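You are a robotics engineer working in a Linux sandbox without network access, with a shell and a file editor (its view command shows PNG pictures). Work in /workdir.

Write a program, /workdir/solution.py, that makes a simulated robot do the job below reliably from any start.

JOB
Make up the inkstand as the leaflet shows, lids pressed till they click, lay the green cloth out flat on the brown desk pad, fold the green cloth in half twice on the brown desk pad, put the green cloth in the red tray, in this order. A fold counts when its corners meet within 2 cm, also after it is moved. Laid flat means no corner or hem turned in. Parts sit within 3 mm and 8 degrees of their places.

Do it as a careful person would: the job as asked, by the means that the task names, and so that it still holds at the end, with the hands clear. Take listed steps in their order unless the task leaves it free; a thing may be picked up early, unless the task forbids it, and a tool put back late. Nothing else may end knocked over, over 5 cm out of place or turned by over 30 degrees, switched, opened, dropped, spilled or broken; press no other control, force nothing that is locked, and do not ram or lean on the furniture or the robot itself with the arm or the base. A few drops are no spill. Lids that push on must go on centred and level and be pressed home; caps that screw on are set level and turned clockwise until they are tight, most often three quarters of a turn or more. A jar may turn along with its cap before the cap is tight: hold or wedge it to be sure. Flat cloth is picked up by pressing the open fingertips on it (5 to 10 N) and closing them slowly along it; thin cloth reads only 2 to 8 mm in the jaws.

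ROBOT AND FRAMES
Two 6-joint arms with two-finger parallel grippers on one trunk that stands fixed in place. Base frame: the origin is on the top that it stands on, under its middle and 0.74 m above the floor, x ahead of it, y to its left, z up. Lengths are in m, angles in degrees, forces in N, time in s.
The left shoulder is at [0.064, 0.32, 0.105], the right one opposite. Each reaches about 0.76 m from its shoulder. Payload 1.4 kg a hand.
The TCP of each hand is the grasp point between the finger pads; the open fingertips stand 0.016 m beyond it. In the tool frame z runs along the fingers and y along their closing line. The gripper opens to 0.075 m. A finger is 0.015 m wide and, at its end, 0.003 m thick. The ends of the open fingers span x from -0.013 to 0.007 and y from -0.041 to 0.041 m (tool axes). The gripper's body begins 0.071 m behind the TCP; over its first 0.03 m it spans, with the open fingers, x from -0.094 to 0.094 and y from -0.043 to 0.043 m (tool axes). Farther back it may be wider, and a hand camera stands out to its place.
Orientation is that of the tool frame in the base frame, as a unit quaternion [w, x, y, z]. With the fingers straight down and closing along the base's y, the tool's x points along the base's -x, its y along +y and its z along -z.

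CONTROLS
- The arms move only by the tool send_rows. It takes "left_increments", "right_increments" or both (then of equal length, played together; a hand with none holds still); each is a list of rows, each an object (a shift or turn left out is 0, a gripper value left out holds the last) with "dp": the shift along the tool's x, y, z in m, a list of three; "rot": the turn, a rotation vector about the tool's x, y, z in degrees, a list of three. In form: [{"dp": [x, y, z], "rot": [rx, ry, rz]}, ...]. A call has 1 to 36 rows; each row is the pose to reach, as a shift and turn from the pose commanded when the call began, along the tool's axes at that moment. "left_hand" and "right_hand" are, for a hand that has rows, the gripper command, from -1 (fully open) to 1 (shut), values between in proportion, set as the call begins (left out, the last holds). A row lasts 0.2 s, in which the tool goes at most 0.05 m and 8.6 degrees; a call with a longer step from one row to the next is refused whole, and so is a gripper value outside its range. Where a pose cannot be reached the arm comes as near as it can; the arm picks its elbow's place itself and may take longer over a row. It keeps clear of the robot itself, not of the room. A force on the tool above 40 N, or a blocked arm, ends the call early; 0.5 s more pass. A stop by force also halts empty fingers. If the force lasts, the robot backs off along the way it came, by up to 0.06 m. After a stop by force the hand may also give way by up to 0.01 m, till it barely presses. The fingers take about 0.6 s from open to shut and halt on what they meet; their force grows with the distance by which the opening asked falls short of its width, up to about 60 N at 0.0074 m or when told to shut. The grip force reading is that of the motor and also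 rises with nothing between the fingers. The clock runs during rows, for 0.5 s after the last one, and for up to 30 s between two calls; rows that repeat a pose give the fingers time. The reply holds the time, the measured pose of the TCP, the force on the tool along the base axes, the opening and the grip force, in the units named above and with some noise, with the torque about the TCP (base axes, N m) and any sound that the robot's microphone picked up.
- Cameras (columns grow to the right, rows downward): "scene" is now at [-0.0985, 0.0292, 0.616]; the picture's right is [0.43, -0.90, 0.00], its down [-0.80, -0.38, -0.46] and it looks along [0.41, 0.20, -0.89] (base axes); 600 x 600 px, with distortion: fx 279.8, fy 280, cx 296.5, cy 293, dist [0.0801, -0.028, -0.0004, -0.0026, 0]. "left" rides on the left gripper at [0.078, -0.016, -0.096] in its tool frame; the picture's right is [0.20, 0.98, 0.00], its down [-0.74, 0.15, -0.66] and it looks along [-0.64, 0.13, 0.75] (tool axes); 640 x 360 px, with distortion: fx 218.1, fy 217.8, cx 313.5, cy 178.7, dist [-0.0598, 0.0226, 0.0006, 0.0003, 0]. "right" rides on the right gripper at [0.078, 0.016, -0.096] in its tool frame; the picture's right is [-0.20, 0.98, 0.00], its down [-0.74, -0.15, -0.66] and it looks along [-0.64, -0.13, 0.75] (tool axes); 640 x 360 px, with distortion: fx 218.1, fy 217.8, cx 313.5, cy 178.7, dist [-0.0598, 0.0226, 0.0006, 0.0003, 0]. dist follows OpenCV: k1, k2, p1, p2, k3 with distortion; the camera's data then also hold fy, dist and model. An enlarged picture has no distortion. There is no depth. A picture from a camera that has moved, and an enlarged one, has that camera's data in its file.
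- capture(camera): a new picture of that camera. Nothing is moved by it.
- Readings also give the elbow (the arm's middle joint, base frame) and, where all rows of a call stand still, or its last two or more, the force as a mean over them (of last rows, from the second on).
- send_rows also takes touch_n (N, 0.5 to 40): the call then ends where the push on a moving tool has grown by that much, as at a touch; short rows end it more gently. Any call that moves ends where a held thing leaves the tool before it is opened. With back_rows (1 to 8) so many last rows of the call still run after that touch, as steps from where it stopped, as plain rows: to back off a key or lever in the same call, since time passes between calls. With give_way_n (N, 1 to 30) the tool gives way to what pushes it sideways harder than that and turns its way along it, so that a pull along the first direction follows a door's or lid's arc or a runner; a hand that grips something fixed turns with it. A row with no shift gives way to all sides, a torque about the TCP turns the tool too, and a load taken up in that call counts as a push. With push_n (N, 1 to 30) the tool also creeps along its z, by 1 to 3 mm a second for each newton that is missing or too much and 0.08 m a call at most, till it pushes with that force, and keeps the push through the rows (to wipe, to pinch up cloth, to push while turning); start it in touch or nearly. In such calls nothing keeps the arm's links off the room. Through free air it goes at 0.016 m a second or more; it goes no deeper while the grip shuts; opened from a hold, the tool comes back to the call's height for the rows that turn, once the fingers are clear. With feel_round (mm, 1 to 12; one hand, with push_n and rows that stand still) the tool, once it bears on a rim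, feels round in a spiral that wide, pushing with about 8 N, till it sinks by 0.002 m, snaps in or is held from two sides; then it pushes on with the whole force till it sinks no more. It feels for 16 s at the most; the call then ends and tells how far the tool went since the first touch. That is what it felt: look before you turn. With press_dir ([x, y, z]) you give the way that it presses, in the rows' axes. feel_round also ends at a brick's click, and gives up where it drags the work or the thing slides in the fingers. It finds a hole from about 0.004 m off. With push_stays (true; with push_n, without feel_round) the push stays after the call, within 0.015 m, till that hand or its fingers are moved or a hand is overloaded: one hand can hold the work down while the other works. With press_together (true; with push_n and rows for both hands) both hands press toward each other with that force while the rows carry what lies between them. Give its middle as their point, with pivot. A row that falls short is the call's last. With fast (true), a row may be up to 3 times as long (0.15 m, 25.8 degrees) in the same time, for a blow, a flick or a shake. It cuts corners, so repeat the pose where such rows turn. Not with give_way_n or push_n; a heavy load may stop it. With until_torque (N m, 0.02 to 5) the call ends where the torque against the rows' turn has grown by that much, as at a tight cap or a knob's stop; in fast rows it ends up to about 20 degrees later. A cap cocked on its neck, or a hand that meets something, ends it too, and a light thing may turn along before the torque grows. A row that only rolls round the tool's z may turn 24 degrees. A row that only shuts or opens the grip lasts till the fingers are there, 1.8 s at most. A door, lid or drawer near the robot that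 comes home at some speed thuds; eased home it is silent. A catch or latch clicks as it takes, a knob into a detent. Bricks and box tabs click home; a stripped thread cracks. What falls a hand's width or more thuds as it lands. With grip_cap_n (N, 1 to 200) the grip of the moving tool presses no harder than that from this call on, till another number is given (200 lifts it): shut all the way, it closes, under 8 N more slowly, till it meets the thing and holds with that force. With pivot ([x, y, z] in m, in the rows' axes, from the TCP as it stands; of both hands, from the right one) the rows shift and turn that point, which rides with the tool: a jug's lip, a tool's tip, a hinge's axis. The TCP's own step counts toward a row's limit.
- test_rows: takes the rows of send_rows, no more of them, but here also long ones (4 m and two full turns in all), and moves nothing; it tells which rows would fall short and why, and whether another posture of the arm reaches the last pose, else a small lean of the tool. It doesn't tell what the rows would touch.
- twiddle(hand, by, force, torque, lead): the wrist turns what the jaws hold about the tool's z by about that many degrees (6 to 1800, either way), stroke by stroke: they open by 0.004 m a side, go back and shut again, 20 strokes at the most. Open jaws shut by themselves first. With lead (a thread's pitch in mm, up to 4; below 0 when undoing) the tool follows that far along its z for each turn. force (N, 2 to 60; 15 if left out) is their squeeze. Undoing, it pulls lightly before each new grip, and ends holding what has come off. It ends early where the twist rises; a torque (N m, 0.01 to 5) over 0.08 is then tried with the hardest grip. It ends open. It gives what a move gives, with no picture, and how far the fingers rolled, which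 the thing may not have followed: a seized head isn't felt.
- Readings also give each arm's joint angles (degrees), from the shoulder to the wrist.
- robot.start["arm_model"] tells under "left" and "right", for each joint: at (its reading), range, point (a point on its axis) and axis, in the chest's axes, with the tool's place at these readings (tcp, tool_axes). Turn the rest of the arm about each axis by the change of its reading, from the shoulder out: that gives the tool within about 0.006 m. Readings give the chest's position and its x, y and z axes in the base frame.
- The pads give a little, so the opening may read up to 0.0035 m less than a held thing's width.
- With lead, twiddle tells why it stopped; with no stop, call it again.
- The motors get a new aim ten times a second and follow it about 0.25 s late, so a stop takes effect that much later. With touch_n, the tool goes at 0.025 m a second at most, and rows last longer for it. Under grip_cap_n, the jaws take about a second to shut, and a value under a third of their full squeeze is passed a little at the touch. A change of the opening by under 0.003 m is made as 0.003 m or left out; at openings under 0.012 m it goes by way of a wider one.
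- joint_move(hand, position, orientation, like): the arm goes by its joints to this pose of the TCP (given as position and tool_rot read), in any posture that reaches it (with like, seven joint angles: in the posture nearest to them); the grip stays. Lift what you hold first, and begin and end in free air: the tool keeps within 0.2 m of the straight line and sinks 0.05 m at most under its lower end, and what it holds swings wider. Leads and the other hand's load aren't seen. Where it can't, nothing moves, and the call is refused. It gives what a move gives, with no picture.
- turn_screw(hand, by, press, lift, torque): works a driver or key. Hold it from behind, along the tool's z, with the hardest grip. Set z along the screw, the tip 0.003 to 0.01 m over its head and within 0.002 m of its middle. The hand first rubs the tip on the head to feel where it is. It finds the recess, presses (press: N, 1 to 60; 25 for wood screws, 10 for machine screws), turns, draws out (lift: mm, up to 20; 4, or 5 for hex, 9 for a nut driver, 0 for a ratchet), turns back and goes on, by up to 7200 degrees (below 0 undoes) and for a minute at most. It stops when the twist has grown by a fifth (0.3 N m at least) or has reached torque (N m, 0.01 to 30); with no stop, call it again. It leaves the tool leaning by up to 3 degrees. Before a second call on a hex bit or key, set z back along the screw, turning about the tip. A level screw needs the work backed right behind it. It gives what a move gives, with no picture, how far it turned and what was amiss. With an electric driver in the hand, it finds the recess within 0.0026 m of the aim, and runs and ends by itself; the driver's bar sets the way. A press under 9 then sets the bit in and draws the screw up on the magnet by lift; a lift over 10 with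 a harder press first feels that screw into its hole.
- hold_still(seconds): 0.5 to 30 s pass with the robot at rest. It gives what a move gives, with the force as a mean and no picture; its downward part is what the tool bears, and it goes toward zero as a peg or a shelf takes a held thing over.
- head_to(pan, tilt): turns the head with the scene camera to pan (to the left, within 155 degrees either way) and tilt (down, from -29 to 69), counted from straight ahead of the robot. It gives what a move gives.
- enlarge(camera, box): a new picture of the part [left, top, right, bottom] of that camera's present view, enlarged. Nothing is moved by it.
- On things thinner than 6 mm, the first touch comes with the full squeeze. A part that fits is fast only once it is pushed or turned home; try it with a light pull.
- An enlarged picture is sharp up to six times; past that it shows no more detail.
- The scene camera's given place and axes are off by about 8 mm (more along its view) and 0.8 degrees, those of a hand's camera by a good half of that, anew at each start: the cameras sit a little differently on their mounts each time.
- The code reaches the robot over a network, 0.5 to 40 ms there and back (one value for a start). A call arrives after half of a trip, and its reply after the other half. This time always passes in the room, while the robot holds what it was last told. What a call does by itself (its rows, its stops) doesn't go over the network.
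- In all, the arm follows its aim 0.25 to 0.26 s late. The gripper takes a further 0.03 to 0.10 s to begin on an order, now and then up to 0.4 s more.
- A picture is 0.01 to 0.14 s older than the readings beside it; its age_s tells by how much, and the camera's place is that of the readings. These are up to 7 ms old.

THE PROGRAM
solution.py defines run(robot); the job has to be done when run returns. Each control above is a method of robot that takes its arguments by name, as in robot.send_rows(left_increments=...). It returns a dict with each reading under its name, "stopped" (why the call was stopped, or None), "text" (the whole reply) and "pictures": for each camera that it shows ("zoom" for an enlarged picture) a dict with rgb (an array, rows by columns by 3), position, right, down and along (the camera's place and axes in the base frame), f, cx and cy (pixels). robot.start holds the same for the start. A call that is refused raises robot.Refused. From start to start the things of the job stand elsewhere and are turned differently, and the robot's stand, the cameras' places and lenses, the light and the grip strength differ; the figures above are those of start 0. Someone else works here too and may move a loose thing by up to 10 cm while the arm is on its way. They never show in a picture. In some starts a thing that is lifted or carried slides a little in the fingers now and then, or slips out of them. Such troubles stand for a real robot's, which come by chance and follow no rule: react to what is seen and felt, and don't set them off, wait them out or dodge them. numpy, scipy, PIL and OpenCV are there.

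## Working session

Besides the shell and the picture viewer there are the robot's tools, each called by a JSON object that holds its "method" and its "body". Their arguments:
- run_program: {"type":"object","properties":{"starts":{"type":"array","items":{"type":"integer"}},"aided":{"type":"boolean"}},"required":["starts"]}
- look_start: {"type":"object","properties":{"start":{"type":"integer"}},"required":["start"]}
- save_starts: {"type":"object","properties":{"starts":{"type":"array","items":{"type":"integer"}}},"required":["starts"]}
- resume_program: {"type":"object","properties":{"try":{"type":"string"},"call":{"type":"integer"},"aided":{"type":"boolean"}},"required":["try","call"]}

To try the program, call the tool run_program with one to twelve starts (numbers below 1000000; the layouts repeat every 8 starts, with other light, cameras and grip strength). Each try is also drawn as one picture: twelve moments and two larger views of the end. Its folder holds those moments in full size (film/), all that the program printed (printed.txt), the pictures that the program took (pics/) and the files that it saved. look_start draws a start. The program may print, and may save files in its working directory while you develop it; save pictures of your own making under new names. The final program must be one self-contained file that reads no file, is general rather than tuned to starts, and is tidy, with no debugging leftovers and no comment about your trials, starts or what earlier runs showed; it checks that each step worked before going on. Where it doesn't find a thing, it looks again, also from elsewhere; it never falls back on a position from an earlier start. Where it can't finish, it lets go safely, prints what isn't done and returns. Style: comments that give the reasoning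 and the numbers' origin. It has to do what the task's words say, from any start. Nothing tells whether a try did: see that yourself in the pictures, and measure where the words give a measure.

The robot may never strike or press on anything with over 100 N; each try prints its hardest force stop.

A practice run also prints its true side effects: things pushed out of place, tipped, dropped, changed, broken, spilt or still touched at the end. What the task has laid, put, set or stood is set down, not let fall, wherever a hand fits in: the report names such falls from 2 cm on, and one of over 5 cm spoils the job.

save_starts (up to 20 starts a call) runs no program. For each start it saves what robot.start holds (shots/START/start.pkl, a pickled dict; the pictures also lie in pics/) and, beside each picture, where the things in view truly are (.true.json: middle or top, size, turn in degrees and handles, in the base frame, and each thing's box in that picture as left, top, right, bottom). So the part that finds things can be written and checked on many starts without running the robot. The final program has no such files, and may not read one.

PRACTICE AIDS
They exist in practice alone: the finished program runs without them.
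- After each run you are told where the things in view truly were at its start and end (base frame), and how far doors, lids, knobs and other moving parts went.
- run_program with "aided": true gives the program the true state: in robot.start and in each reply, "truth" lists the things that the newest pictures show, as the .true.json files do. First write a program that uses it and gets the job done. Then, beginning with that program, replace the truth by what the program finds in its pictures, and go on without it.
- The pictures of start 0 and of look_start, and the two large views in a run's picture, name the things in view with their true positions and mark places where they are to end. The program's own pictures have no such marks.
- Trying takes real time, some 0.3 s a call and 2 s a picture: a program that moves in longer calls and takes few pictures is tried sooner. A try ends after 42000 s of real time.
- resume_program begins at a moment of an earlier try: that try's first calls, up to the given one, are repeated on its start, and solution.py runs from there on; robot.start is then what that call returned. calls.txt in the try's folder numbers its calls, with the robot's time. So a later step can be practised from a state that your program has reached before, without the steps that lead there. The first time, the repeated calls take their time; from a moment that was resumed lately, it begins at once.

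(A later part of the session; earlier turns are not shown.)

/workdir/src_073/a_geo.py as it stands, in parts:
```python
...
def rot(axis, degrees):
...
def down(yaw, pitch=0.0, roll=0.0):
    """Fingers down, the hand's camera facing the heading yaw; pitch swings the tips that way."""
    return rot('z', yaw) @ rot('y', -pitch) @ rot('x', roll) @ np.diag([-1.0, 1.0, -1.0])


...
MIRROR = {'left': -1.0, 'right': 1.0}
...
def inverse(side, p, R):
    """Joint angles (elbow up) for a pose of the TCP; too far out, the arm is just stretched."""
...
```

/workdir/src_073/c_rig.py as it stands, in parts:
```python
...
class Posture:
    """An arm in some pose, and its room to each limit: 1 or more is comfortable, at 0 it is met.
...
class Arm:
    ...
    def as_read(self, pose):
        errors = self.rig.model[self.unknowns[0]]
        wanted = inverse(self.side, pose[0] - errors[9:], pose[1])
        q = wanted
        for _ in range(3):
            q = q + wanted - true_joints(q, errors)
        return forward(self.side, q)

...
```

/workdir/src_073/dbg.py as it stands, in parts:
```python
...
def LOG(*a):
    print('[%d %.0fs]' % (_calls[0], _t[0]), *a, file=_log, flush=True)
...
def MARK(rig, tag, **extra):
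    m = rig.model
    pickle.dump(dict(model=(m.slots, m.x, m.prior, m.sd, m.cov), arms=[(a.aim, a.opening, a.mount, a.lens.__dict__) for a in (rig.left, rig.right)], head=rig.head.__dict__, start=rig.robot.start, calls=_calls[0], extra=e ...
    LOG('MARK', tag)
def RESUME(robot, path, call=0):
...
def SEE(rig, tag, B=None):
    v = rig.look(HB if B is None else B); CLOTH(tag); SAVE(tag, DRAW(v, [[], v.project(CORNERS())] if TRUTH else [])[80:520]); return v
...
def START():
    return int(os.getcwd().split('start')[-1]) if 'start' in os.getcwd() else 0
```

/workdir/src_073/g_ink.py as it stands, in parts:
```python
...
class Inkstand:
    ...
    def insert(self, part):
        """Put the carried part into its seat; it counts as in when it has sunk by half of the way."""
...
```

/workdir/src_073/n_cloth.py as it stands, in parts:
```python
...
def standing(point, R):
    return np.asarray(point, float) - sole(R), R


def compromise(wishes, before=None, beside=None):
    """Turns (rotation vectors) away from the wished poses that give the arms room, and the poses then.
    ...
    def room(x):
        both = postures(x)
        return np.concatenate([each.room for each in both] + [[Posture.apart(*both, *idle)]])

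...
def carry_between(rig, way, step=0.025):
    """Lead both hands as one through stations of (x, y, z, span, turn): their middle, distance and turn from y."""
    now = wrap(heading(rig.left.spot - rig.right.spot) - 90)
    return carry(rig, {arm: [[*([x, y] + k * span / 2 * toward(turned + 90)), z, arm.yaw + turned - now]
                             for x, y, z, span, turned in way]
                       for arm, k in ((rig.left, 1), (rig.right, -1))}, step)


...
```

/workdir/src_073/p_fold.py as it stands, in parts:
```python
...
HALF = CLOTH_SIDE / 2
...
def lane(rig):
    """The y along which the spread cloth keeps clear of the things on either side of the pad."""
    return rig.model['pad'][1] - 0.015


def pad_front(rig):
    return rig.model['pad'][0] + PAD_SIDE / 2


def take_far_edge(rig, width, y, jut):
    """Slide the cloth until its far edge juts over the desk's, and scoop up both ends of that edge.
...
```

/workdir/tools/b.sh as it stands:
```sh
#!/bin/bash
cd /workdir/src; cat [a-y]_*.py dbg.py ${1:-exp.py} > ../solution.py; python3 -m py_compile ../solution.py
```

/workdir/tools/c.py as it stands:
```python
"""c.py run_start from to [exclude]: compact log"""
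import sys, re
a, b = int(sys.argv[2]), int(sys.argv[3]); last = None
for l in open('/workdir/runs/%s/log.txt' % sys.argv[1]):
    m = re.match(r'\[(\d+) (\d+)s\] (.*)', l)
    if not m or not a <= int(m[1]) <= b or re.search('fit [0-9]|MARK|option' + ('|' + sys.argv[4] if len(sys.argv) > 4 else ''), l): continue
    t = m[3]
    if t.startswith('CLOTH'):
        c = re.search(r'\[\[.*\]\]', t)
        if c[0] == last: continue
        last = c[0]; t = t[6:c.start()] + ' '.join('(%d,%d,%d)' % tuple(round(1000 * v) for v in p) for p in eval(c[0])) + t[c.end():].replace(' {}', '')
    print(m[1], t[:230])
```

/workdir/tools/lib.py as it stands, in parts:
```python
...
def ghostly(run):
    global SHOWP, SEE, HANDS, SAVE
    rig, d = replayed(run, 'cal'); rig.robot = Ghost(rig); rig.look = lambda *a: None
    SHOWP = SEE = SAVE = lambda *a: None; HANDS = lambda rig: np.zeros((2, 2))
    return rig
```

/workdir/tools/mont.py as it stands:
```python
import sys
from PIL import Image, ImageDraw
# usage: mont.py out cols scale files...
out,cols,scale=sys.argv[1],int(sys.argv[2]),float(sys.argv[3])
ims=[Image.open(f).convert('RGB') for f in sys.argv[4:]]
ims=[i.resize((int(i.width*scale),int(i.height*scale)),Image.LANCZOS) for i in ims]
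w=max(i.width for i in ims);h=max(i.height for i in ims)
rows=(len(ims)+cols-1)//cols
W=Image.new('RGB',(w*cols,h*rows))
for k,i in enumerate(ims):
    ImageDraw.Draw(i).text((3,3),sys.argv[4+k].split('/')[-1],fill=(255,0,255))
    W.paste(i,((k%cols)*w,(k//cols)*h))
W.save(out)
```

View /workdir/pics/m.png

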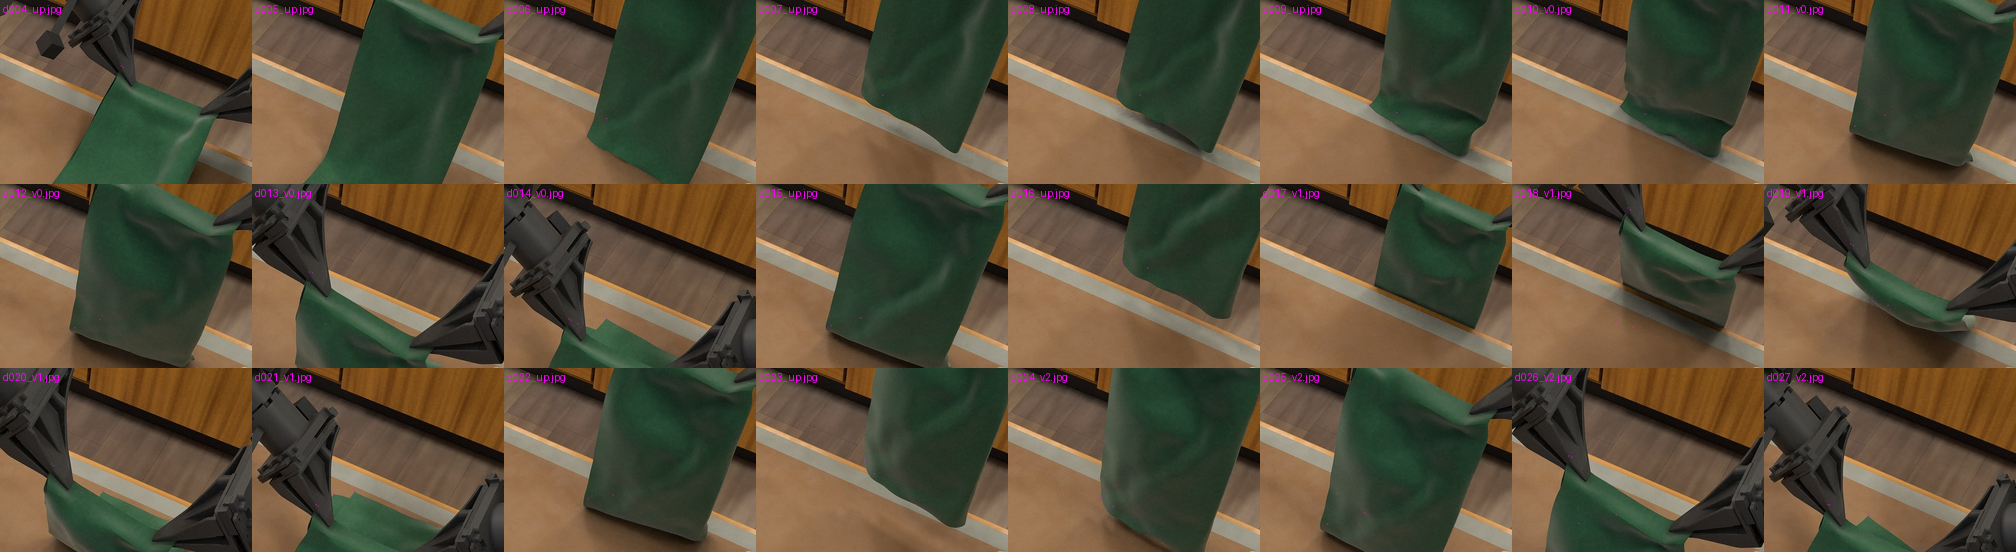

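```bash
cd /workdir && cat > src/exp_drape.txt <<'E'
def main(robot):
    rig, _ = RESUME(robot, '/workdir/runs/073_start%d/mark_turned.pkl' % START())
    y = lane(rig) - 0.05
    (span, inset), front, b = take_far_edge(rig, HALF, y, 0.021), pad_front(rig) - 0.01, rig.brink
    MARK(rig, 'scooped', span=span, inset=inset); LOG(span, inset)
    def go(tag, way, step=0.025):
        for x, z in way:
            carry_between(rig, [(x, y, z, span, 0)], step)
            SEE(rig, '%s %d,%d' % (tag, x * 1000, z * 1000), np.array([[0.15, 0.27, 0], [0.5, 0.05, 0], [x, 0.05, z], [x, 0.25, z]]))
    go('up', [(b - 0.02, 0.06), (b - 0.08, 0.14), (b - 0.14, 0.20), (b - 0.18, 0.24), (b - 0.21, 0.26), (b - 0.22, 0.28), (b - 0.22, 0.30), (b - 0.2, 0.32)], 0.008)
    go('v0', [(b + 0.04, 0.32), (b + 0.04, 0.24), (b - 0.06, 0.24), (front - 0.14, 0.16), (front - 0.11, 0.06)], 0.012)
E
tools/b.sh exp_drape.txt
```

```text
(no output)
```

{"method": "resume_program", "body": {"try": "073_start20", "call": 278, "aided": true}}

```text
start 20: the program ran to its end; ended at 572 s after 60 calls; force stops 0; side effects: signing cloth is still touched; picture: runs/075_start20/film.png
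truly, at the start (base frame, m): inkstand base middle [0.097, 0.565, 0.015], turned 79.0 degrees; inkwell middle [0.264, 0.61, 0.027], turned 95.0 degrees; pen socket middle [0.358, 0.501, 0.022], turned 90.0 degrees; desk pen middle [0.336, 0.45, 0.066], turned 90.0 degrees; inkwell middle [0.336, 0.61, 0.027], turned 86.0 degrees; pen socket middle [0.242, 0.501, 0.022], turned 90.0 degrees; desk pen middle [0.264, 0.45, 0.066], turned 90.0 degrees; sand shaker middle [0.3, 0.501, 0.028], turned 90.0 degrees; inkwell lid middle [0.336, 0.55, 0.015], turned 90.0 degrees; inkwell lid middle [0.264, 0.55, 0.015], turned 90.0 degrees; green cloth middle [0.185, 0.217, 0.025], its own corners [[0.276, 0.157, 0.006], [0.256, 0.236, 0.001], [0.128, 0.3, 0.001], [0.152, 0.144, 0.001]], 18% lying open; brown desk pad top [0.2, 0.215, 0.0], turned 90.0 degrees; red tray inside top [0.287, -0.12, 0.005], turned 97.0 degrees; red tray middle [0.287, -0.12, 0.011], turned 97.0 degrees; inkstand leaflet middle [-0.144, 0.504, 0.133], turned 88.0 degrees; inkstand parts tray middle [0.3, 0.535, 0.019], turned 90.0 degrees
truly, at the end (base frame, m): inkstand base middle [0.097, 0.565, 0.015], turned 79.0 degrees; inkwell middle [0.264, 0.61, 0.027], turned 95.0 degrees; pen socket middle [0.358, 0.501, 0.022], turned 90.0 degrees; desk pen middle [0.336, 0.45, 0.066], turned 90.0 degrees; inkwell middle [0.336, 0.61, 0.027], turned 86.0 degrees; desk pen middle [0.264, 0.45, 0.066], turned 90.0 degrees; sand shaker middle [0.3, 0.501, 0.028], turned 90.0 degrees; inkwell lid middle [0.336, 0.55, 0.015], turned 90.0 degrees; inkwell lid middle [0.264, 0.55, 0.015], turned 90.0 degrees; green cloth middle [0.291, 0.152, 0.02], its own corners [[0.294, 0.222, 0.084], [0.295,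 0.22, 0.083], [0.401, 0.232, 0.001], [0.419, 0.213, 0.001]], 34% lying open; brown desk pad top [0.2, 0.215, 0.0], turned 90.0 degrees; red tray inside top [0.287, -0.12, 0.005], turned 97.0 degrees; red tray middle [0.287, -0.12, 0.011], turned 97.0 degrees; inkstand parts tray middle [0.3, 0.535, 0.019], turned 90.0 degrees
```

```bash
cd /workdir; python3 tools/c.py 075_start20 0 999 | cut -c1-150;  python3 tools/mont.py pics/m.png 5 0.6 $(ls runs/075_start20/d*.jpg | grep -v scoop | tail -13)
```

```text
283 1 p area 0.52 (425,246,1) (423,243,3) (115,242,2) (115,251,1) 0.51 0.012
283 ends [0.4304 0.0918 0.4213 0.2439]
293    slide [-1.  5.  0.] [ 1. -1.  1.] | [-1.  3.  2.] [-9.  0.  5.] [array([10., 25.]), array([-5., -4.])]
297 2 p area 0.51 (460,231,-5) (460,227,0) (149,226,2) (149,235,1) 0.51 0.012
297 ends [0.4616 0.0757 0.456  0.2247]
312 scoop [0.0023, 0.0019]
312 0.10700090055858436 0.024999099655629325
314 up 424,60 (430,221,79) (431,219,78) (149,226,2) (149,235,1) 0.45 0.081
316 up 364,140 (371,222,161) (372,220,160) (150,228,1) (151,235,1) 0.37 0.161
318 up 304,200 (308,222,226) (309,220,225) (157,231,1) (161,236,1) 0.26 0.226
320 up 264,240 (261,223,268) (263,221,267) (171,231,1) (178,231,1) 0.18 0.268
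322 up 234,260 (225,220,288) (227,219,287) (174,227,1) (193,224,1) 0.13 0.288
324 up 224,280 (211,218,310) (212,217,309) (168,216,11) (198,206,1) 0.1 0.31
326 up 224,300 (207,217,329) (209,216,328) (167,208,29) (194,199,20) 0.1 0.329
328 up 244,320 (229,220,347) (230,218,347) (187,211,48) (216,199,38) 0.1 0.347
330 v0 484,320 (479,222,340) (480,221,340) (441,228,49) (467,207,35) 0.1 0.34
332 v0 484,240 (485,221,261) (486,220,260) (464,218,-30) (478,197,-44) 0.09 0.261
334 v0 384,240 (387,223,263) (389,221,262) (437,231,1) (457,215,-4) 0.18 0.263
336 v0 258,160 (264,223,186) (265,221,185) (401,232,1) (419,213,1) 0.31 0.186
338 v0 288,60 (294,222,84) (295,220,83) (401,232,1) (419,213,1) 0.34 0.084
```

View /workdir/pics/m.png

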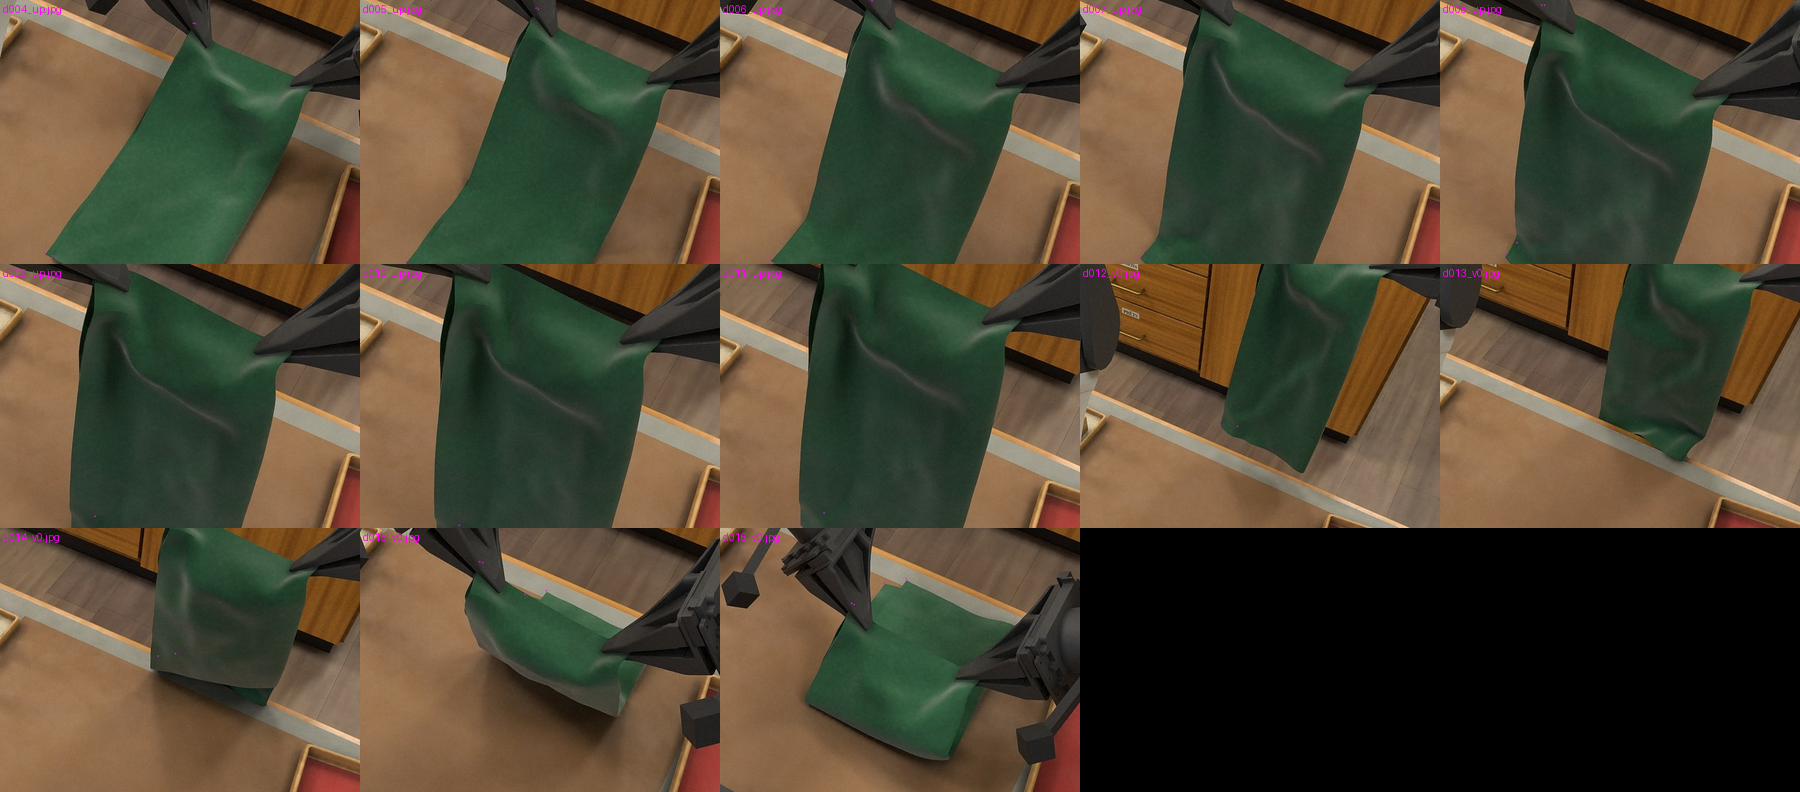

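```bash
cd /workdir
cat > /tmp/t20.py <<'E'
import sys; sys.path.insert(0,'/workdir/tools')
exec(open('/workdir/tools/lib.py').read())
rig = ghostly('073_start20')
for n in ('left arm','right arm'): rig.model.x[rig.model.slots[n]] = 0
for arm,y in ((rig.left,0.2),(rig.right,0.1)):
    m = MIRROR[arm.side]
    print(arm.side, 'scoop', inverse(arm.side, *standing([0.45,y,0.0], down(0,0,m*50))).round())
    for x in (0.22,0.26):
      for phi in (90,110,130,150,180):
        for tilt in (30,50):
            R = down(0,0,m*tilt) @ rot('z', m*phi)
            if R[2,0] < -1e-6: R = down(0,0,m*tilt) @ rot('z', -m*phi); s=-1
            else: s=1
            pose = standing([x,y,0.02],R); P = Posture(arm,pose,0.0)
            print(x,s*phi,tilt,inverse(arm.side,*pose).round(),P.room.round(1)[[3,5,7,8]])
E
python3 /tmp/t20.py
```

```text
left scoop [-5. 46. 80. 60. 40. -8.]
0.22 90 30 [ -8. -16. 149.  51.  60.  81.] [4.6 4.6 3.4 5.5]
0.22 90 50 [-21.   4. 149.  51.  45.  59.] [4.7 7.4 3.4 1.3]
0.22 110 30 [ -8. -19. 151.  53.  60. 101.] [4.4 2.1 1.7 5.3]
0.22 110 50 [-23.   1. 152.  52.  45.  77.] [4.5 5.1 1.9 0.9]
0.22 130 30 [ -6. -23. 153.  54.  60. 123.] [ 4.2 -0.6  0.3  5.5]
0.22 130 50 [-23.  -3. 154.  54.  45.  97.] [4.3 2.6 0.3 1.3]
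0.22 150 30 [ -3. -27. 154.  56.  60. 147.] [ 4.1 -3.6  0.4  6.1]
0.22 150 50 [-22.  -7. 155.  56.  45. 118.] [ 4.  -0.  -0.2  2.2]
0.22 180 30 [   4.  -34.  154.   57.   60. -175.] [ 3.9 -7.1 -0.3  7.7]
0.22 180 50 [-19. -15. 157.  60.  43. 152.] [ 3.5 -4.3 -0.4  4.7]
0.26 90 30 [ -6.  -6. 142.  48.  60.  83.] [5.  4.4 6.1 5.5]
0.26 90 50 [-17.  10. 142.  48.  43.  64.] [5.  6.8 6.1 1.3]
0.26 110 30 [ -6.  -9. 144.  49.  60. 103.] [4.9 1.9 4.3 5.3]
0.26 110 50 [-18.   7. 144.  49.  43.  83.] [4.9 4.4 4.5 0.9]
0.26 130 30 [ -5. -13. 146.  49.  60. 124.] [ 4.8 -0.8  2.9  5.5]
0.26 130 50 [-18.   4. 146.  50.  43. 103.] [4.8 1.8 3.  1.3]
0.26 150 30 [ -2. -16. 147.  50.  60. 147.] [ 4.7 -3.7  2.8  6.1]
0.26 150 50 [-17.  -0. 148.  51.  43. 125.] [ 4.6 -0.8  2.4  2.2]
0.26 180 30 [   3.  -22.  148.   51.   60. -176.] [ 4.6 -7.3  2.3  7.7]
0.26 180 50 [-14.  -7. 150.  54.  42. 159.] [ 4.3 -5.1  2.2  4.7]
right scoop [31. 52. 71. 25. 49. 43.]
0.22 90 30 [ 60.  12. 125.  17.  76. 153.] [ 8.9 -4.4  8.3  1.6]
0.22 90 50 [ 56.  13. 143. -21.  65. 157.] [ 8.4 -4.8  8.1 -1.2]
0.22 110 30 [ 62.  11. 126.  16.  76. 175.] [ 9.  -7.2  6.5  1.3]
0.22 110 50 [ 58.  12. 144. -22.  66. 178.] [ 8.3 -7.5  6.2 -1.1]
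0.22 130 30 [  64.   11.  125.   16.   77. -163.] [ 8.9 -5.6  5.5  1.8]
0.22 130 50 [  61.   10.  145.  -21.   68. -160.] [ 8.3 -5.2  4.9 -0.8]
0.22 150 30 [  66.   11.  124.   17.   78. -141.] [ 8.8 -2.9  5.7  2.9]
0.22 150 50 [  63.    9.  144.  -20.   69. -138.] [ 8.5 -2.6  4.8 -1. ]
0.22 180 30 [  69.   12.  121.   19.   80. -108.] [8.6 1.2 5.  6.3]
0.22 180 50 [  66.    7.  142.  -17.   72. -106.] [8.9 1.5 4.3 2.7]
0.26 90 30 [ 54.  17. 119.  20.  73. 148.] [ 8.5 -3.8 10.9  1.5]
0.26 90 50 [ 50.  17. 136. -16.  60. 152.] [ 9.  -4.2 10.8 -1.5]
0.26 110 30 [ 56.  15. 120.  19.  74. 170.] [ 8.6 -6.5  9.1  1.3]
0.26 110 50 [ 52.  16. 138. -17.  62. 173.] [ 8.9 -6.9  8.8 -1.1]
0.26 130 30 [  58.   15.  120.   19.   75. -168.] [ 8.6 -6.3  8.   1.7]
0.26 130 50 [  54.   14.  139.  -17.   63. -165.] [ 8.9 -5.9  7.5 -1.1]
0.26 150 30 [  60.   15.  119.   20.   76. -146.] [ 8.5 -3.6  8.   2.8]
0.26 150 50 [  56.   13.  139.  -16.   65. -144.] [ 9.  -3.2  7.3 -1.1]
0.26 180 30 [  63.   15.  116.   22.   77. -114.] [8.3 0.5 7.5 6. ]
0.26 180 50 [  59.   11.  137.  -13.   67. -111.] [9.3 0.9 6.9 2.6]
```

```bash
cd /workdir && cat > /tmp/t21.py <<'E'
exec(open('/workdir/tools/lib.py').read())
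for run in ('073_start20','073_start16','073_start19','073_start21'):
  rig = ghostly(run); R_,L_=rig.arms
  for y in (0.075,0.11,0.14):
    for yaw,spin in ((0,180),(-15,180)):
        w = {R_:(np.array([rig.brink+0.02,y+0.02,0.01]), down(yaw,0,50)@rot('z',spin)), L_:(np.array([rig.brink+0.02,y+0.135,0.01]), down(0,0,-50))}
        x,poses = compromise(w); R=poses[0][1]
        print(run,y,yaw,x.round(),'z',R[:,2].round(2),'x',R[:,0].round(2),inverse('right',*R_.as_read(poses[0])).round(), Posture(R_,poses[0]).room.round(1)[5:])
E
python3 /tmp/t21.py; python3 tools/mont.py pics/m.png 2 1 runs/075_start20/d003_scoop.jpg runs/073_start16/d049_scoop.jpg runs/073_start18/d048_scoop.jpg runs/073_start17/d051_scoop.jpg
```

```text
073_start20 0.075 0 [  2.  10. -17.   0.  -0.   0.] z [ 0.12  0.77 -0.63] x [ 0.94 -0.28 -0.17] [  39.   34.  101.    3.   58. -109.] [ 1.2  9.6 15.4  1.3]
073_start20 0.075 -15 [-1.  4. -6.  0. -0.  0.] z [ 0.23  0.7  -0.68] x [ 0.93 -0.36 -0.07] [  42.   33.  102.    1.   68. -108.] [ 1.3  9.8 15.4  1.3]
073_start20 0.11 0 [  6.   6. -14.   0.  -0.   0.] z [ 0.13  0.82 -0.56] x [ 0.97 -0.23 -0.11] [  41.   38.  100.   -7.   58. -109.] [ 1.2  9.5 15.5  2.9]
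073_start20 0.11 -15 [ 2.  2. -4.  0. -0.  0.] z [ 0.23  0.74 -0.63] x [ 0.95 -0.32 -0.04] [  44.   37.   99.   -3.   68. -107.] [ 1.3  9.4 15.4  3.6]
073_start20 0.14 0 [  5.   5. -12.   1.  -1.   1.] z [ 0.11  0.81 -0.57] x [ 0.97 -0.21 -0.1 ] [  44.   42.   93.   -3.   59. -108.] [ 1.2  8.6 15.4  3. ]
073_start20 0.14 -15 [ 1.  1. -3.  1. -1.  1.] z [ 0.22  0.74 -0.63] x [ 0.95 -0.3  -0.03] [  46.   42.   91.    0.   69. -107.] [ 1.3  8.4 15.3  3.6]
073_start16 0.075 0 [  6.   5. -14.   0.  -0.   0.] z [ 0.14  0.81 -0.56] x [ 0.97 -0.23 -0.1 ] [  39.   33.  108.  -12.   56. -109.] [ 1.2 10.6 15.4  2.9]
073_start16 0.075 -15 [ 2.  2. -4.  0. -0.  0.] z [ 0.23  0.74 -0.63] x [ 0.95 -0.32 -0.04] [  41.   33.  107.   -9.   66. -107.] [ 1.3 10.4 15.4  3.6]
073_start16 0.11 0 [  5.   5. -12.   0.  -1.   1.] z [ 0.11  0.81 -0.58] x [ 0.97 -0.2  -0.09] [  42.   38.  100.   -8.   58. -108.] [ 1.2  9.6 15.5  3. ]
073_start16 0.11 -15 [ 1.  1. -2.  0. -1.  1.] z [ 0.22  0.74 -0.63] x [ 0.95 -0.3  -0.02] [  44.   37.   99.   -6.   67. -107.] [ 1.4  9.4 15.4  3.6]
073_start16 0.14 0 [  4.   5. -10.   1.  -2.   3.] z [ 0.09  0.81 -0.59] x [ 0.98 -0.18 -0.09] [  44.   42.   93.   -4.   59. -108.] [ 1.2  8.6 15.4  3.1]
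073_start16 0.14 -15 [ 1.  1. -1.  1. -2.  3.] z [ 0.21  0.74 -0.64] x [ 0.96 -0.28 -0.01] [  47.   41.   92.   -3.   69. -107.] [ 1.4  8.5 15.4  3.7]
073_start19 0.075 0 [  7.   5. -15.   0.  -0.   0.] z [ 0.15  0.82 -0.56] x [ 0.96 -0.24 -0.11] [  38.   35.  106.  -10.   57. -109.] [ 1.2 10.3 15.5  2.8]
073_start19 0.075 -15 [ 2.  2. -4.  0. -0.  0.] z [ 0.23  0.75 -0.62] x [ 0.94 -0.33 -0.04] [  41.   34.  105.   -6.   66. -108.] [ 1.3 10.2 15.4  3.5]
073_start19 0.11 0 [  6.   5. -13.   0.  -1.   2.] z [ 0.12  0.81 -0.57] x [ 0.97 -0.21 -0.1 ] [  41.   39.   98.   -5.   59. -109.] [ 1.2  9.3 15.5  2.9]
073_start19 0.11 -15 [ 1.  1. -3.  0. -1.  2.] z [ 0.22  0.74 -0.63] x [ 0.95 -0.31 -0.03] [  44.   38.   97.   -3.   68. -107.] [ 1.3  9.2 15.4  3.6]
073_start19 0.14 0 [  5.   5. -11.   1.  -3.   4.] z [ 0.1   0.81 -0.58] x [ 0.98 -0.19 -0.09] [  44.   43.   91.   -1.   60. -108.] [ 1.2  8.4 15.4  3.1]
073_start19 0.14 -15 [ 1.  1. -2.  1. -3.  4.] z [ 0.21  0.74 -0.64] x [ 0.96 -0.29 -0.02] [  46.   42.   90.    1.   69. -107.] [ 1.4  8.2 15.3  3.6]
073_start21 0.075 0 [  7.   6. -15.   0.  -0.   0.] z [ 0.15  0.82 -0.55] x [ 0.96 -0.25 -0.11] [  38.   34.  108.  -11.   58. -109.] [ 1.2 10.5 15.4  2.8]
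073_start21 0.075 -15 [ 2.  2. -5.  0. -0.  0.] z [ 0.24  0.75 -0.62] x [ 0.94 -0.34 -0.05] [  41.   33.  107.   -7.   67. -108.] [ 1.3 10.3 15.4  3.5]
073_start21 0.11 0 [  6.   5. -13.   0.  -0.   0.] z [ 0.12  0.81 -0.57] x [ 0.97 -0.22 -0.1 ] [  42.   38.  100.   -6.   60. -109.] [ 1.2  9.5 15.5  2.9]
073_start21 0.11 -15 [ 1.  2. -3.  0. -0.  0.] z [ 0.22  0.74 -0.63] x [ 0.95 -0.31 -0.03] [  44.   38.   99.   -3.   69. -107.] [ 1.3  9.4 15.4  3.6]
073_start21 0.14 0 [  5.   5. -12.   1.  -1.   2.] z [ 0.11  0.81 -0.58] x [ 0.98 -0.2  -0.09] [  44.   42.   93.   -3.   61. -108.] [ 1.2  8.6 15.4  3. ]
073_start21 0.14 -15 [ 1.  1. -2.  1. -1.  2.] z [ 0.21  0.74 -0.64] x [ 0.96 -0.29 -0.02] [  47.   42.   91.   -0.   71. -107.] [ 1.4  8.4 15.3  3.6]
```

View /workdir/pics/m.png

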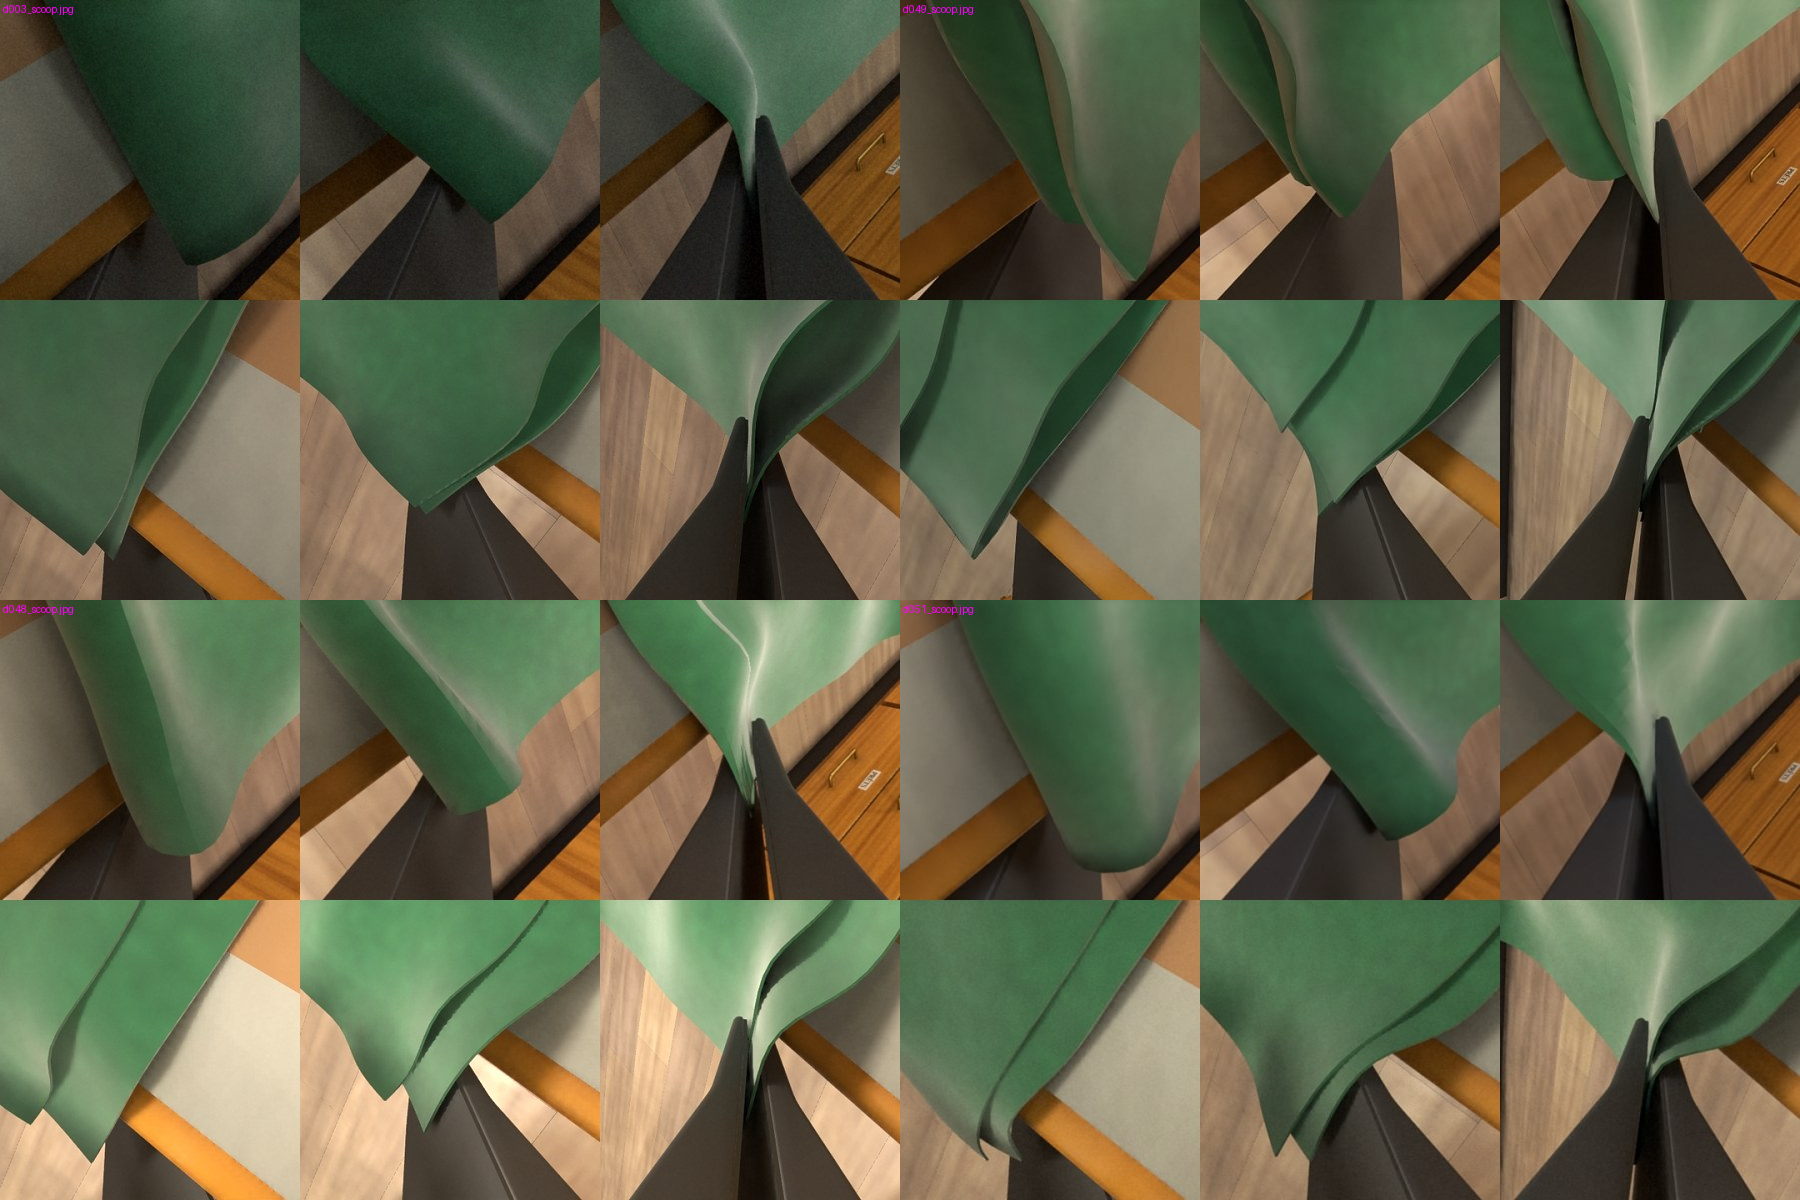

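```bash
cd /workdir && cat > /tmp/t20.py <<'E'
exec(open('/workdir/tools/lib.py').read())
rig = ghostly('073_start20')
for n in ('left arm','right arm'): rig.model.x[rig.model.slots[n]] = 0
arm=rig.left; m=-1
for y in (0.15,0.21,0.27,0.33):
  for x in (0.22,0.25,0.28):
    best=[]
    for spin in range(-180,-20,10):
      for roll in range(-60,11,10):
        for pitch in range(-30,70,10):
            R = down(0,pitch,roll) @ rot('z', spin)
            pose = standing([x,y,0.02],R); q=inverse('left',*pose)
            if not -111<q[5]<0: continue
            P = Posture(arm,pose,0.0)
            if P.room.min()<0.8: continue
            h=-R[:,0]  # hem outward
            R0=down(0,0,-50); n=R[:,1]*np.sign(R0[2,1])
            best.append((np.degrees(np.arccos(h[0])).round(), (np.degrees(np.arctan2(-n[0],n[2]))%360).round(),spin,roll,pitch,h.round(2).tolist(),n.round(2).tolist(),R[:,2].round(2).tolist()))
    print(x,y)
    for b in sorted(best,key=lambda b:-b[0]-b[1])[:3]: print('  ',b)
E
python3 /tmp/t20.py
```

```text
0.22 0.15
   (150.0, 345.0, -170, 10, 30, [-0.87, 0.17, -0.47], [0.06, 0.97, 0.23], [0.49, 0.17, -0.85])
   (160.0, 20.0, -180, 10, 20, [-0.94, 0.0, -0.34], [-0.06, 0.98, 0.16], [0.34, 0.17, -0.93])
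   (150.0, 30.0, -180, 10, 30, [-0.87, 0.0, -0.5], [-0.09, 0.98, 0.15], [0.49, 0.17, -0.85])
0.25 0.15
   (130.0, 320.0, -180, 0, 50, [-0.64, 0.0, -0.77], [0.0, 1.0, 0.0], [0.77, 0.0, -0.64])
   (150.0, 30.0, -180, 10, 30, [-0.87, 0.0, -0.5], [-0.09, 0.98, 0.15], [0.49, 0.17, -0.85])
   (140.0, 40.0, -180, 10, 40, [-0.77, 0.0, -0.64], [-0.11, 0.98, 0.13], [0.63, 0.17, -0.75])
0.28 0.15
   (130.0, 50.0, -180, 10, 50, [-0.64, 0.0, -0.77], [-0.13, 0.98, 0.11], [0.75, 0.17, -0.63])
0.22 0.21
0.25 0.21
   (24.0, 336.0, -40, -60, 20, [0.91, 0.32, -0.26], [0.38, -0.38, 0.84], [0.17, -0.87, -0.47])
   (22.0, 336.0, -30, -60, 10, [0.93, 0.25, -0.28], [0.36, -0.43, 0.83], [0.09, -0.87, -0.49])
0.28 0.21
   (23.0, 356.0, -50, -60, 50, [0.92, 0.38, 0.07], [0.07, -0.32, 0.94], [0.38, -0.87, -0.32])
   (19.0, 356.0, -40, -60, 40, [0.94, 0.32, 0.07], [0.07, -0.38, 0.92], [0.32, -0.87, -0.38])
   (15.0, 356.0, -30, -60, 30, [0.97, 0.25, 0.06], [0.06, -0.43, 0.9], [0.25, -0.87, -0.43])
0.22 0.27
0.25 0.27
   (15.0, 356.0, -30, -60, 30, [0.97, 0.25, 0.06], [0.06, -0.43, 0.9], [0.25, -0.87, -0.43])
   (36.0, 323.0, -50, -50, 20, [0.8, 0.49, -0.33], [0.55, -0.41, 0.72], [0.22, -0.77, -0.6])
   (22.0, 336.0, -30, -60, 10, [0.93, 0.25, -0.28], [0.36, -0.43, 0.83], [0.09, -0.87, -0.49])
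0.28 0.27
   (30.0, 353.0, -50, -50, 50, [0.86, 0.49, 0.12], [0.12, -0.41, 0.9], [0.49, -0.77, -0.41])
   (32.0, 347.0, -40, -40, 40, [0.85, 0.49, 0.18], [0.18, -0.59, 0.79], [0.49, -0.64, -0.59])
   (25.0, 352.0, -40, -50, 40, [0.9, 0.41, 0.12], [0.12, -0.49, 0.86], [0.41, -0.77, -0.49])
0.22 0.33
   (40.0, 301.0, -40, -30, 0, [0.77, 0.56, -0.32], [0.64, -0.66, 0.38], [0.0, -0.5, -0.87])
0.25 0.33
   (24.0, 348.0, -30, -40, 30, [0.91, 0.38, 0.15], [0.15, -0.66, 0.73], [0.38, -0.64, -0.66])
   (23.0, 338.0, -30, -40, 20, [0.92, 0.38, -0.01], [0.28, -0.66, 0.69], [0.26, -0.64, -0.72])
   (26.0, 331.0, -30, -30, 20, [0.9, 0.43, 0.06], [0.32, -0.75, 0.58], [0.3, -0.5, -0.81])
0.28 0.33
   (36.0, 357.0, -40, -40, 50, [0.81, 0.49, 0.32], [0.04, -0.59, 0.81], [0.59, -0.64, -0.49])
   (30.0, 358.0, -30, -40, 40, [0.87, 0.38, 0.31], [0.03, -0.66, 0.75], [0.49, -0.64, -0.59])
   (35.0, 351.0, -30, -30, 40, [0.82, 0.43, 0.37], [0.1, -0.75, 0.65], [0.56, -0.5, -0.66])
```

```bash
cd /workdir && sed -i 's/range(-180,-20,10)/range(30,190,10)/; s/range(-30,70,10)/range(-40,70,10)/; s/range(-60,11,10)/range(-70,-9,10)/' /tmp/t20.py && python3 /tmp/t20.py
```

```text
0.22 0.15
   (25.0, 357.0, 30, -50, -40, [0.91, -0.32, -0.26], [0.04, -0.56, 0.83], [-0.41, -0.77, -0.49])
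   (157.0, 153.0, 160, -20, 20, [-0.92, -0.32, -0.21], [-0.21, 0.88, -0.42], [0.32, -0.34, -0.88])
   (154.0, 151.0, 150, -30, 20, [-0.9, -0.43, -0.06], [-0.32, 0.75, -0.58], [0.3, -0.5, -0.81])
0.25 0.15
   (25.0, 357.0, 30, -50, -40, [0.91, -0.32, -0.26], [0.04, -0.56, 0.83], [-0.41, -0.77, -0.49])
   (147.0, 151.0, 150, -20, 30, [-0.84, -0.47, -0.28], [-0.28, 0.81, -0.51], [0.47, -0.34, -0.81])
   (149.0, 147.0, 140, -40, 20, [-0.86, -0.49, 0.13], [-0.44, 0.59, -0.68], [0.26, -0.64, -0.72])
0.28 0.15
   (25.0, 357.0, 30, -50, -40, [0.91, -0.32, -0.26], [0.04, -0.56, 0.83], [-0.41, -0.77, -0.49])
   (145.0, 151.0, 140, -30, 30, [-0.82, -0.56, -0.1], [-0.37, 0.66, -0.65], [0.43, -0.5, -0.75])
   (137.0, 152.0, 140, -20, 40, [-0.73, -0.6, -0.32], [-0.32, 0.72, -0.61], [0.6, -0.34, -0.72])
0.22 0.21
   (25.0, 357.0, 30, -50, -40, [0.91, -0.32, -0.26], [0.04, -0.56, 0.83], [-0.41, -0.77, -0.49])
   (142.0, 122.0, 140, -20, 10, [-0.79, -0.6, 0.08], [-0.59, 0.72, -0.37], [0.16, -0.34, -0.93])
   (139.0, 122.0, 140, -10, 20, [-0.76, -0.63, -0.16], [-0.56, 0.75, -0.34], [0.34, -0.17, -0.93])
0.25 0.21
   (25.0, 357.0, 30, -50, -40, [0.91, -0.32, -0.26], [0.04, -0.56, 0.83], [-0.41, -0.77, -0.49])
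   (143.0, 137.0, 150, -10, 30, [-0.79, -0.49, -0.36], [-0.36, 0.85, -0.38], [0.49, -0.17, -0.85])
   (136.0, 132.0, 140, -10, 30, [-0.72, -0.63, -0.29], [-0.49, 0.75, -0.44], [0.49, -0.17, -0.85])
0.28 0.21
   (133.0, 136.0, 130, -20, 30, [-0.69, -0.72, -0.09], [-0.55, 0.6, -0.57], [0.47, -0.34, -0.81])
   (136.0, 132.0, 140, -10, 30, [-0.72, -0.63, -0.29], [-0.49, 0.75, -0.44], [0.49, -0.17, -0.85])
   (131.0, 136.0, 120, -30, 30, [-0.65, -0.75, 0.13], [-0.63, 0.43, -0.65], [0.43, -0.5, -0.75])
0.22 0.27
   (121.0, 106.0, 120, -10, 10, [-0.52, -0.85, 0.06], [-0.84, 0.49, -0.24], [0.17, -0.17, -0.97])
   (112.0, 114.0, 110, -10, 20, [-0.38, -0.93, 0.04], [-0.86, 0.34, -0.38], [0.34, -0.17, -0.93])
   (113.0, 107.0, 110, -20, 10, [-0.39, -0.88, 0.26], [-0.91, 0.32, -0.28], [0.16, -0.34, -0.93])
0.25 0.27
   (121.0, 116.0, 120, -10, 20, [-0.52, -0.85, -0.03], [-0.78, 0.49, -0.38], [0.34, -0.17, -0.93])
   (112.0, 124.0, 110, -10, 30, [-0.38, -0.93, -0.03], [-0.78, 0.34, -0.52], [0.49, -0.17, -0.85])
   (116.0, 117.0, 110, -20, 20, [-0.43, -0.88, 0.19], [-0.84, 0.32, -0.43], [0.32, -0.34, -0.88])
0.28 0.27
   (121.0, 126.0, 120, -10, 30, [-0.51, -0.85, -0.12], [-0.71, 0.49, -0.51], [0.49, -0.17, -0.85])
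   (117.0, 127.0, 110, -20, 30, [-0.46, -0.88, 0.11], [-0.76, 0.32, -0.57], [0.47, -0.34, -0.81])
   (109.0, 130.0, 90, -30, 40, [-0.32, -0.87, 0.38], [-0.77, -0.0, -0.64], [0.56, -0.5, -0.66])
0.22 0.33
   (102.0, 102.0, 100, -10, 10, [-0.2, -0.97, 0.14], [-0.96, 0.17, -0.2], [0.17, -0.17, -0.97])
   (93.0, 110.0, 90, -10, 20, [-0.06, -0.98, 0.16], [-0.94, -0.0, -0.34], [0.34, -0.17, -0.93])
   (82.0, 113.0, 70, -20, 30, [0.14, -0.88, 0.45], [-0.87, -0.32, -0.37], [0.47, -0.34, -0.81])
0.25 0.33
   (104.0, 122.0, 100, -10, 30, [-0.24, -0.97, 0.06], [-0.84, 0.17, -0.52], [0.49, -0.17, -0.85])
   (95.0, 120.0, 90, -10, 30, [-0.09, -0.98, 0.15], [-0.87, -0.0, -0.5], [0.49, -0.17, -0.85])
   (103.0, 112.0, 100, -10, 20, [-0.22, -0.97, 0.1], [-0.92, 0.17, -0.37], [0.34, -0.17, -0.93])
0.28 0.33
   (104.0, 122.0, 100, -10, 30, [-0.24, -0.97, 0.06], [-0.84, 0.17, -0.52], [0.49, -0.17, -0.85])
   (95.0, 127.0, 80, -20, 40, [-0.08, -0.93, 0.37], [-0.79, -0.16, -0.59], [0.6, -0.34, -0.72])
   (100.0, 120.0, 90, -20, 30, [-0.17, -0.94, 0.3], [-0.87, -0.0, -0.5], [0.47, -0.34, -0.81])
```

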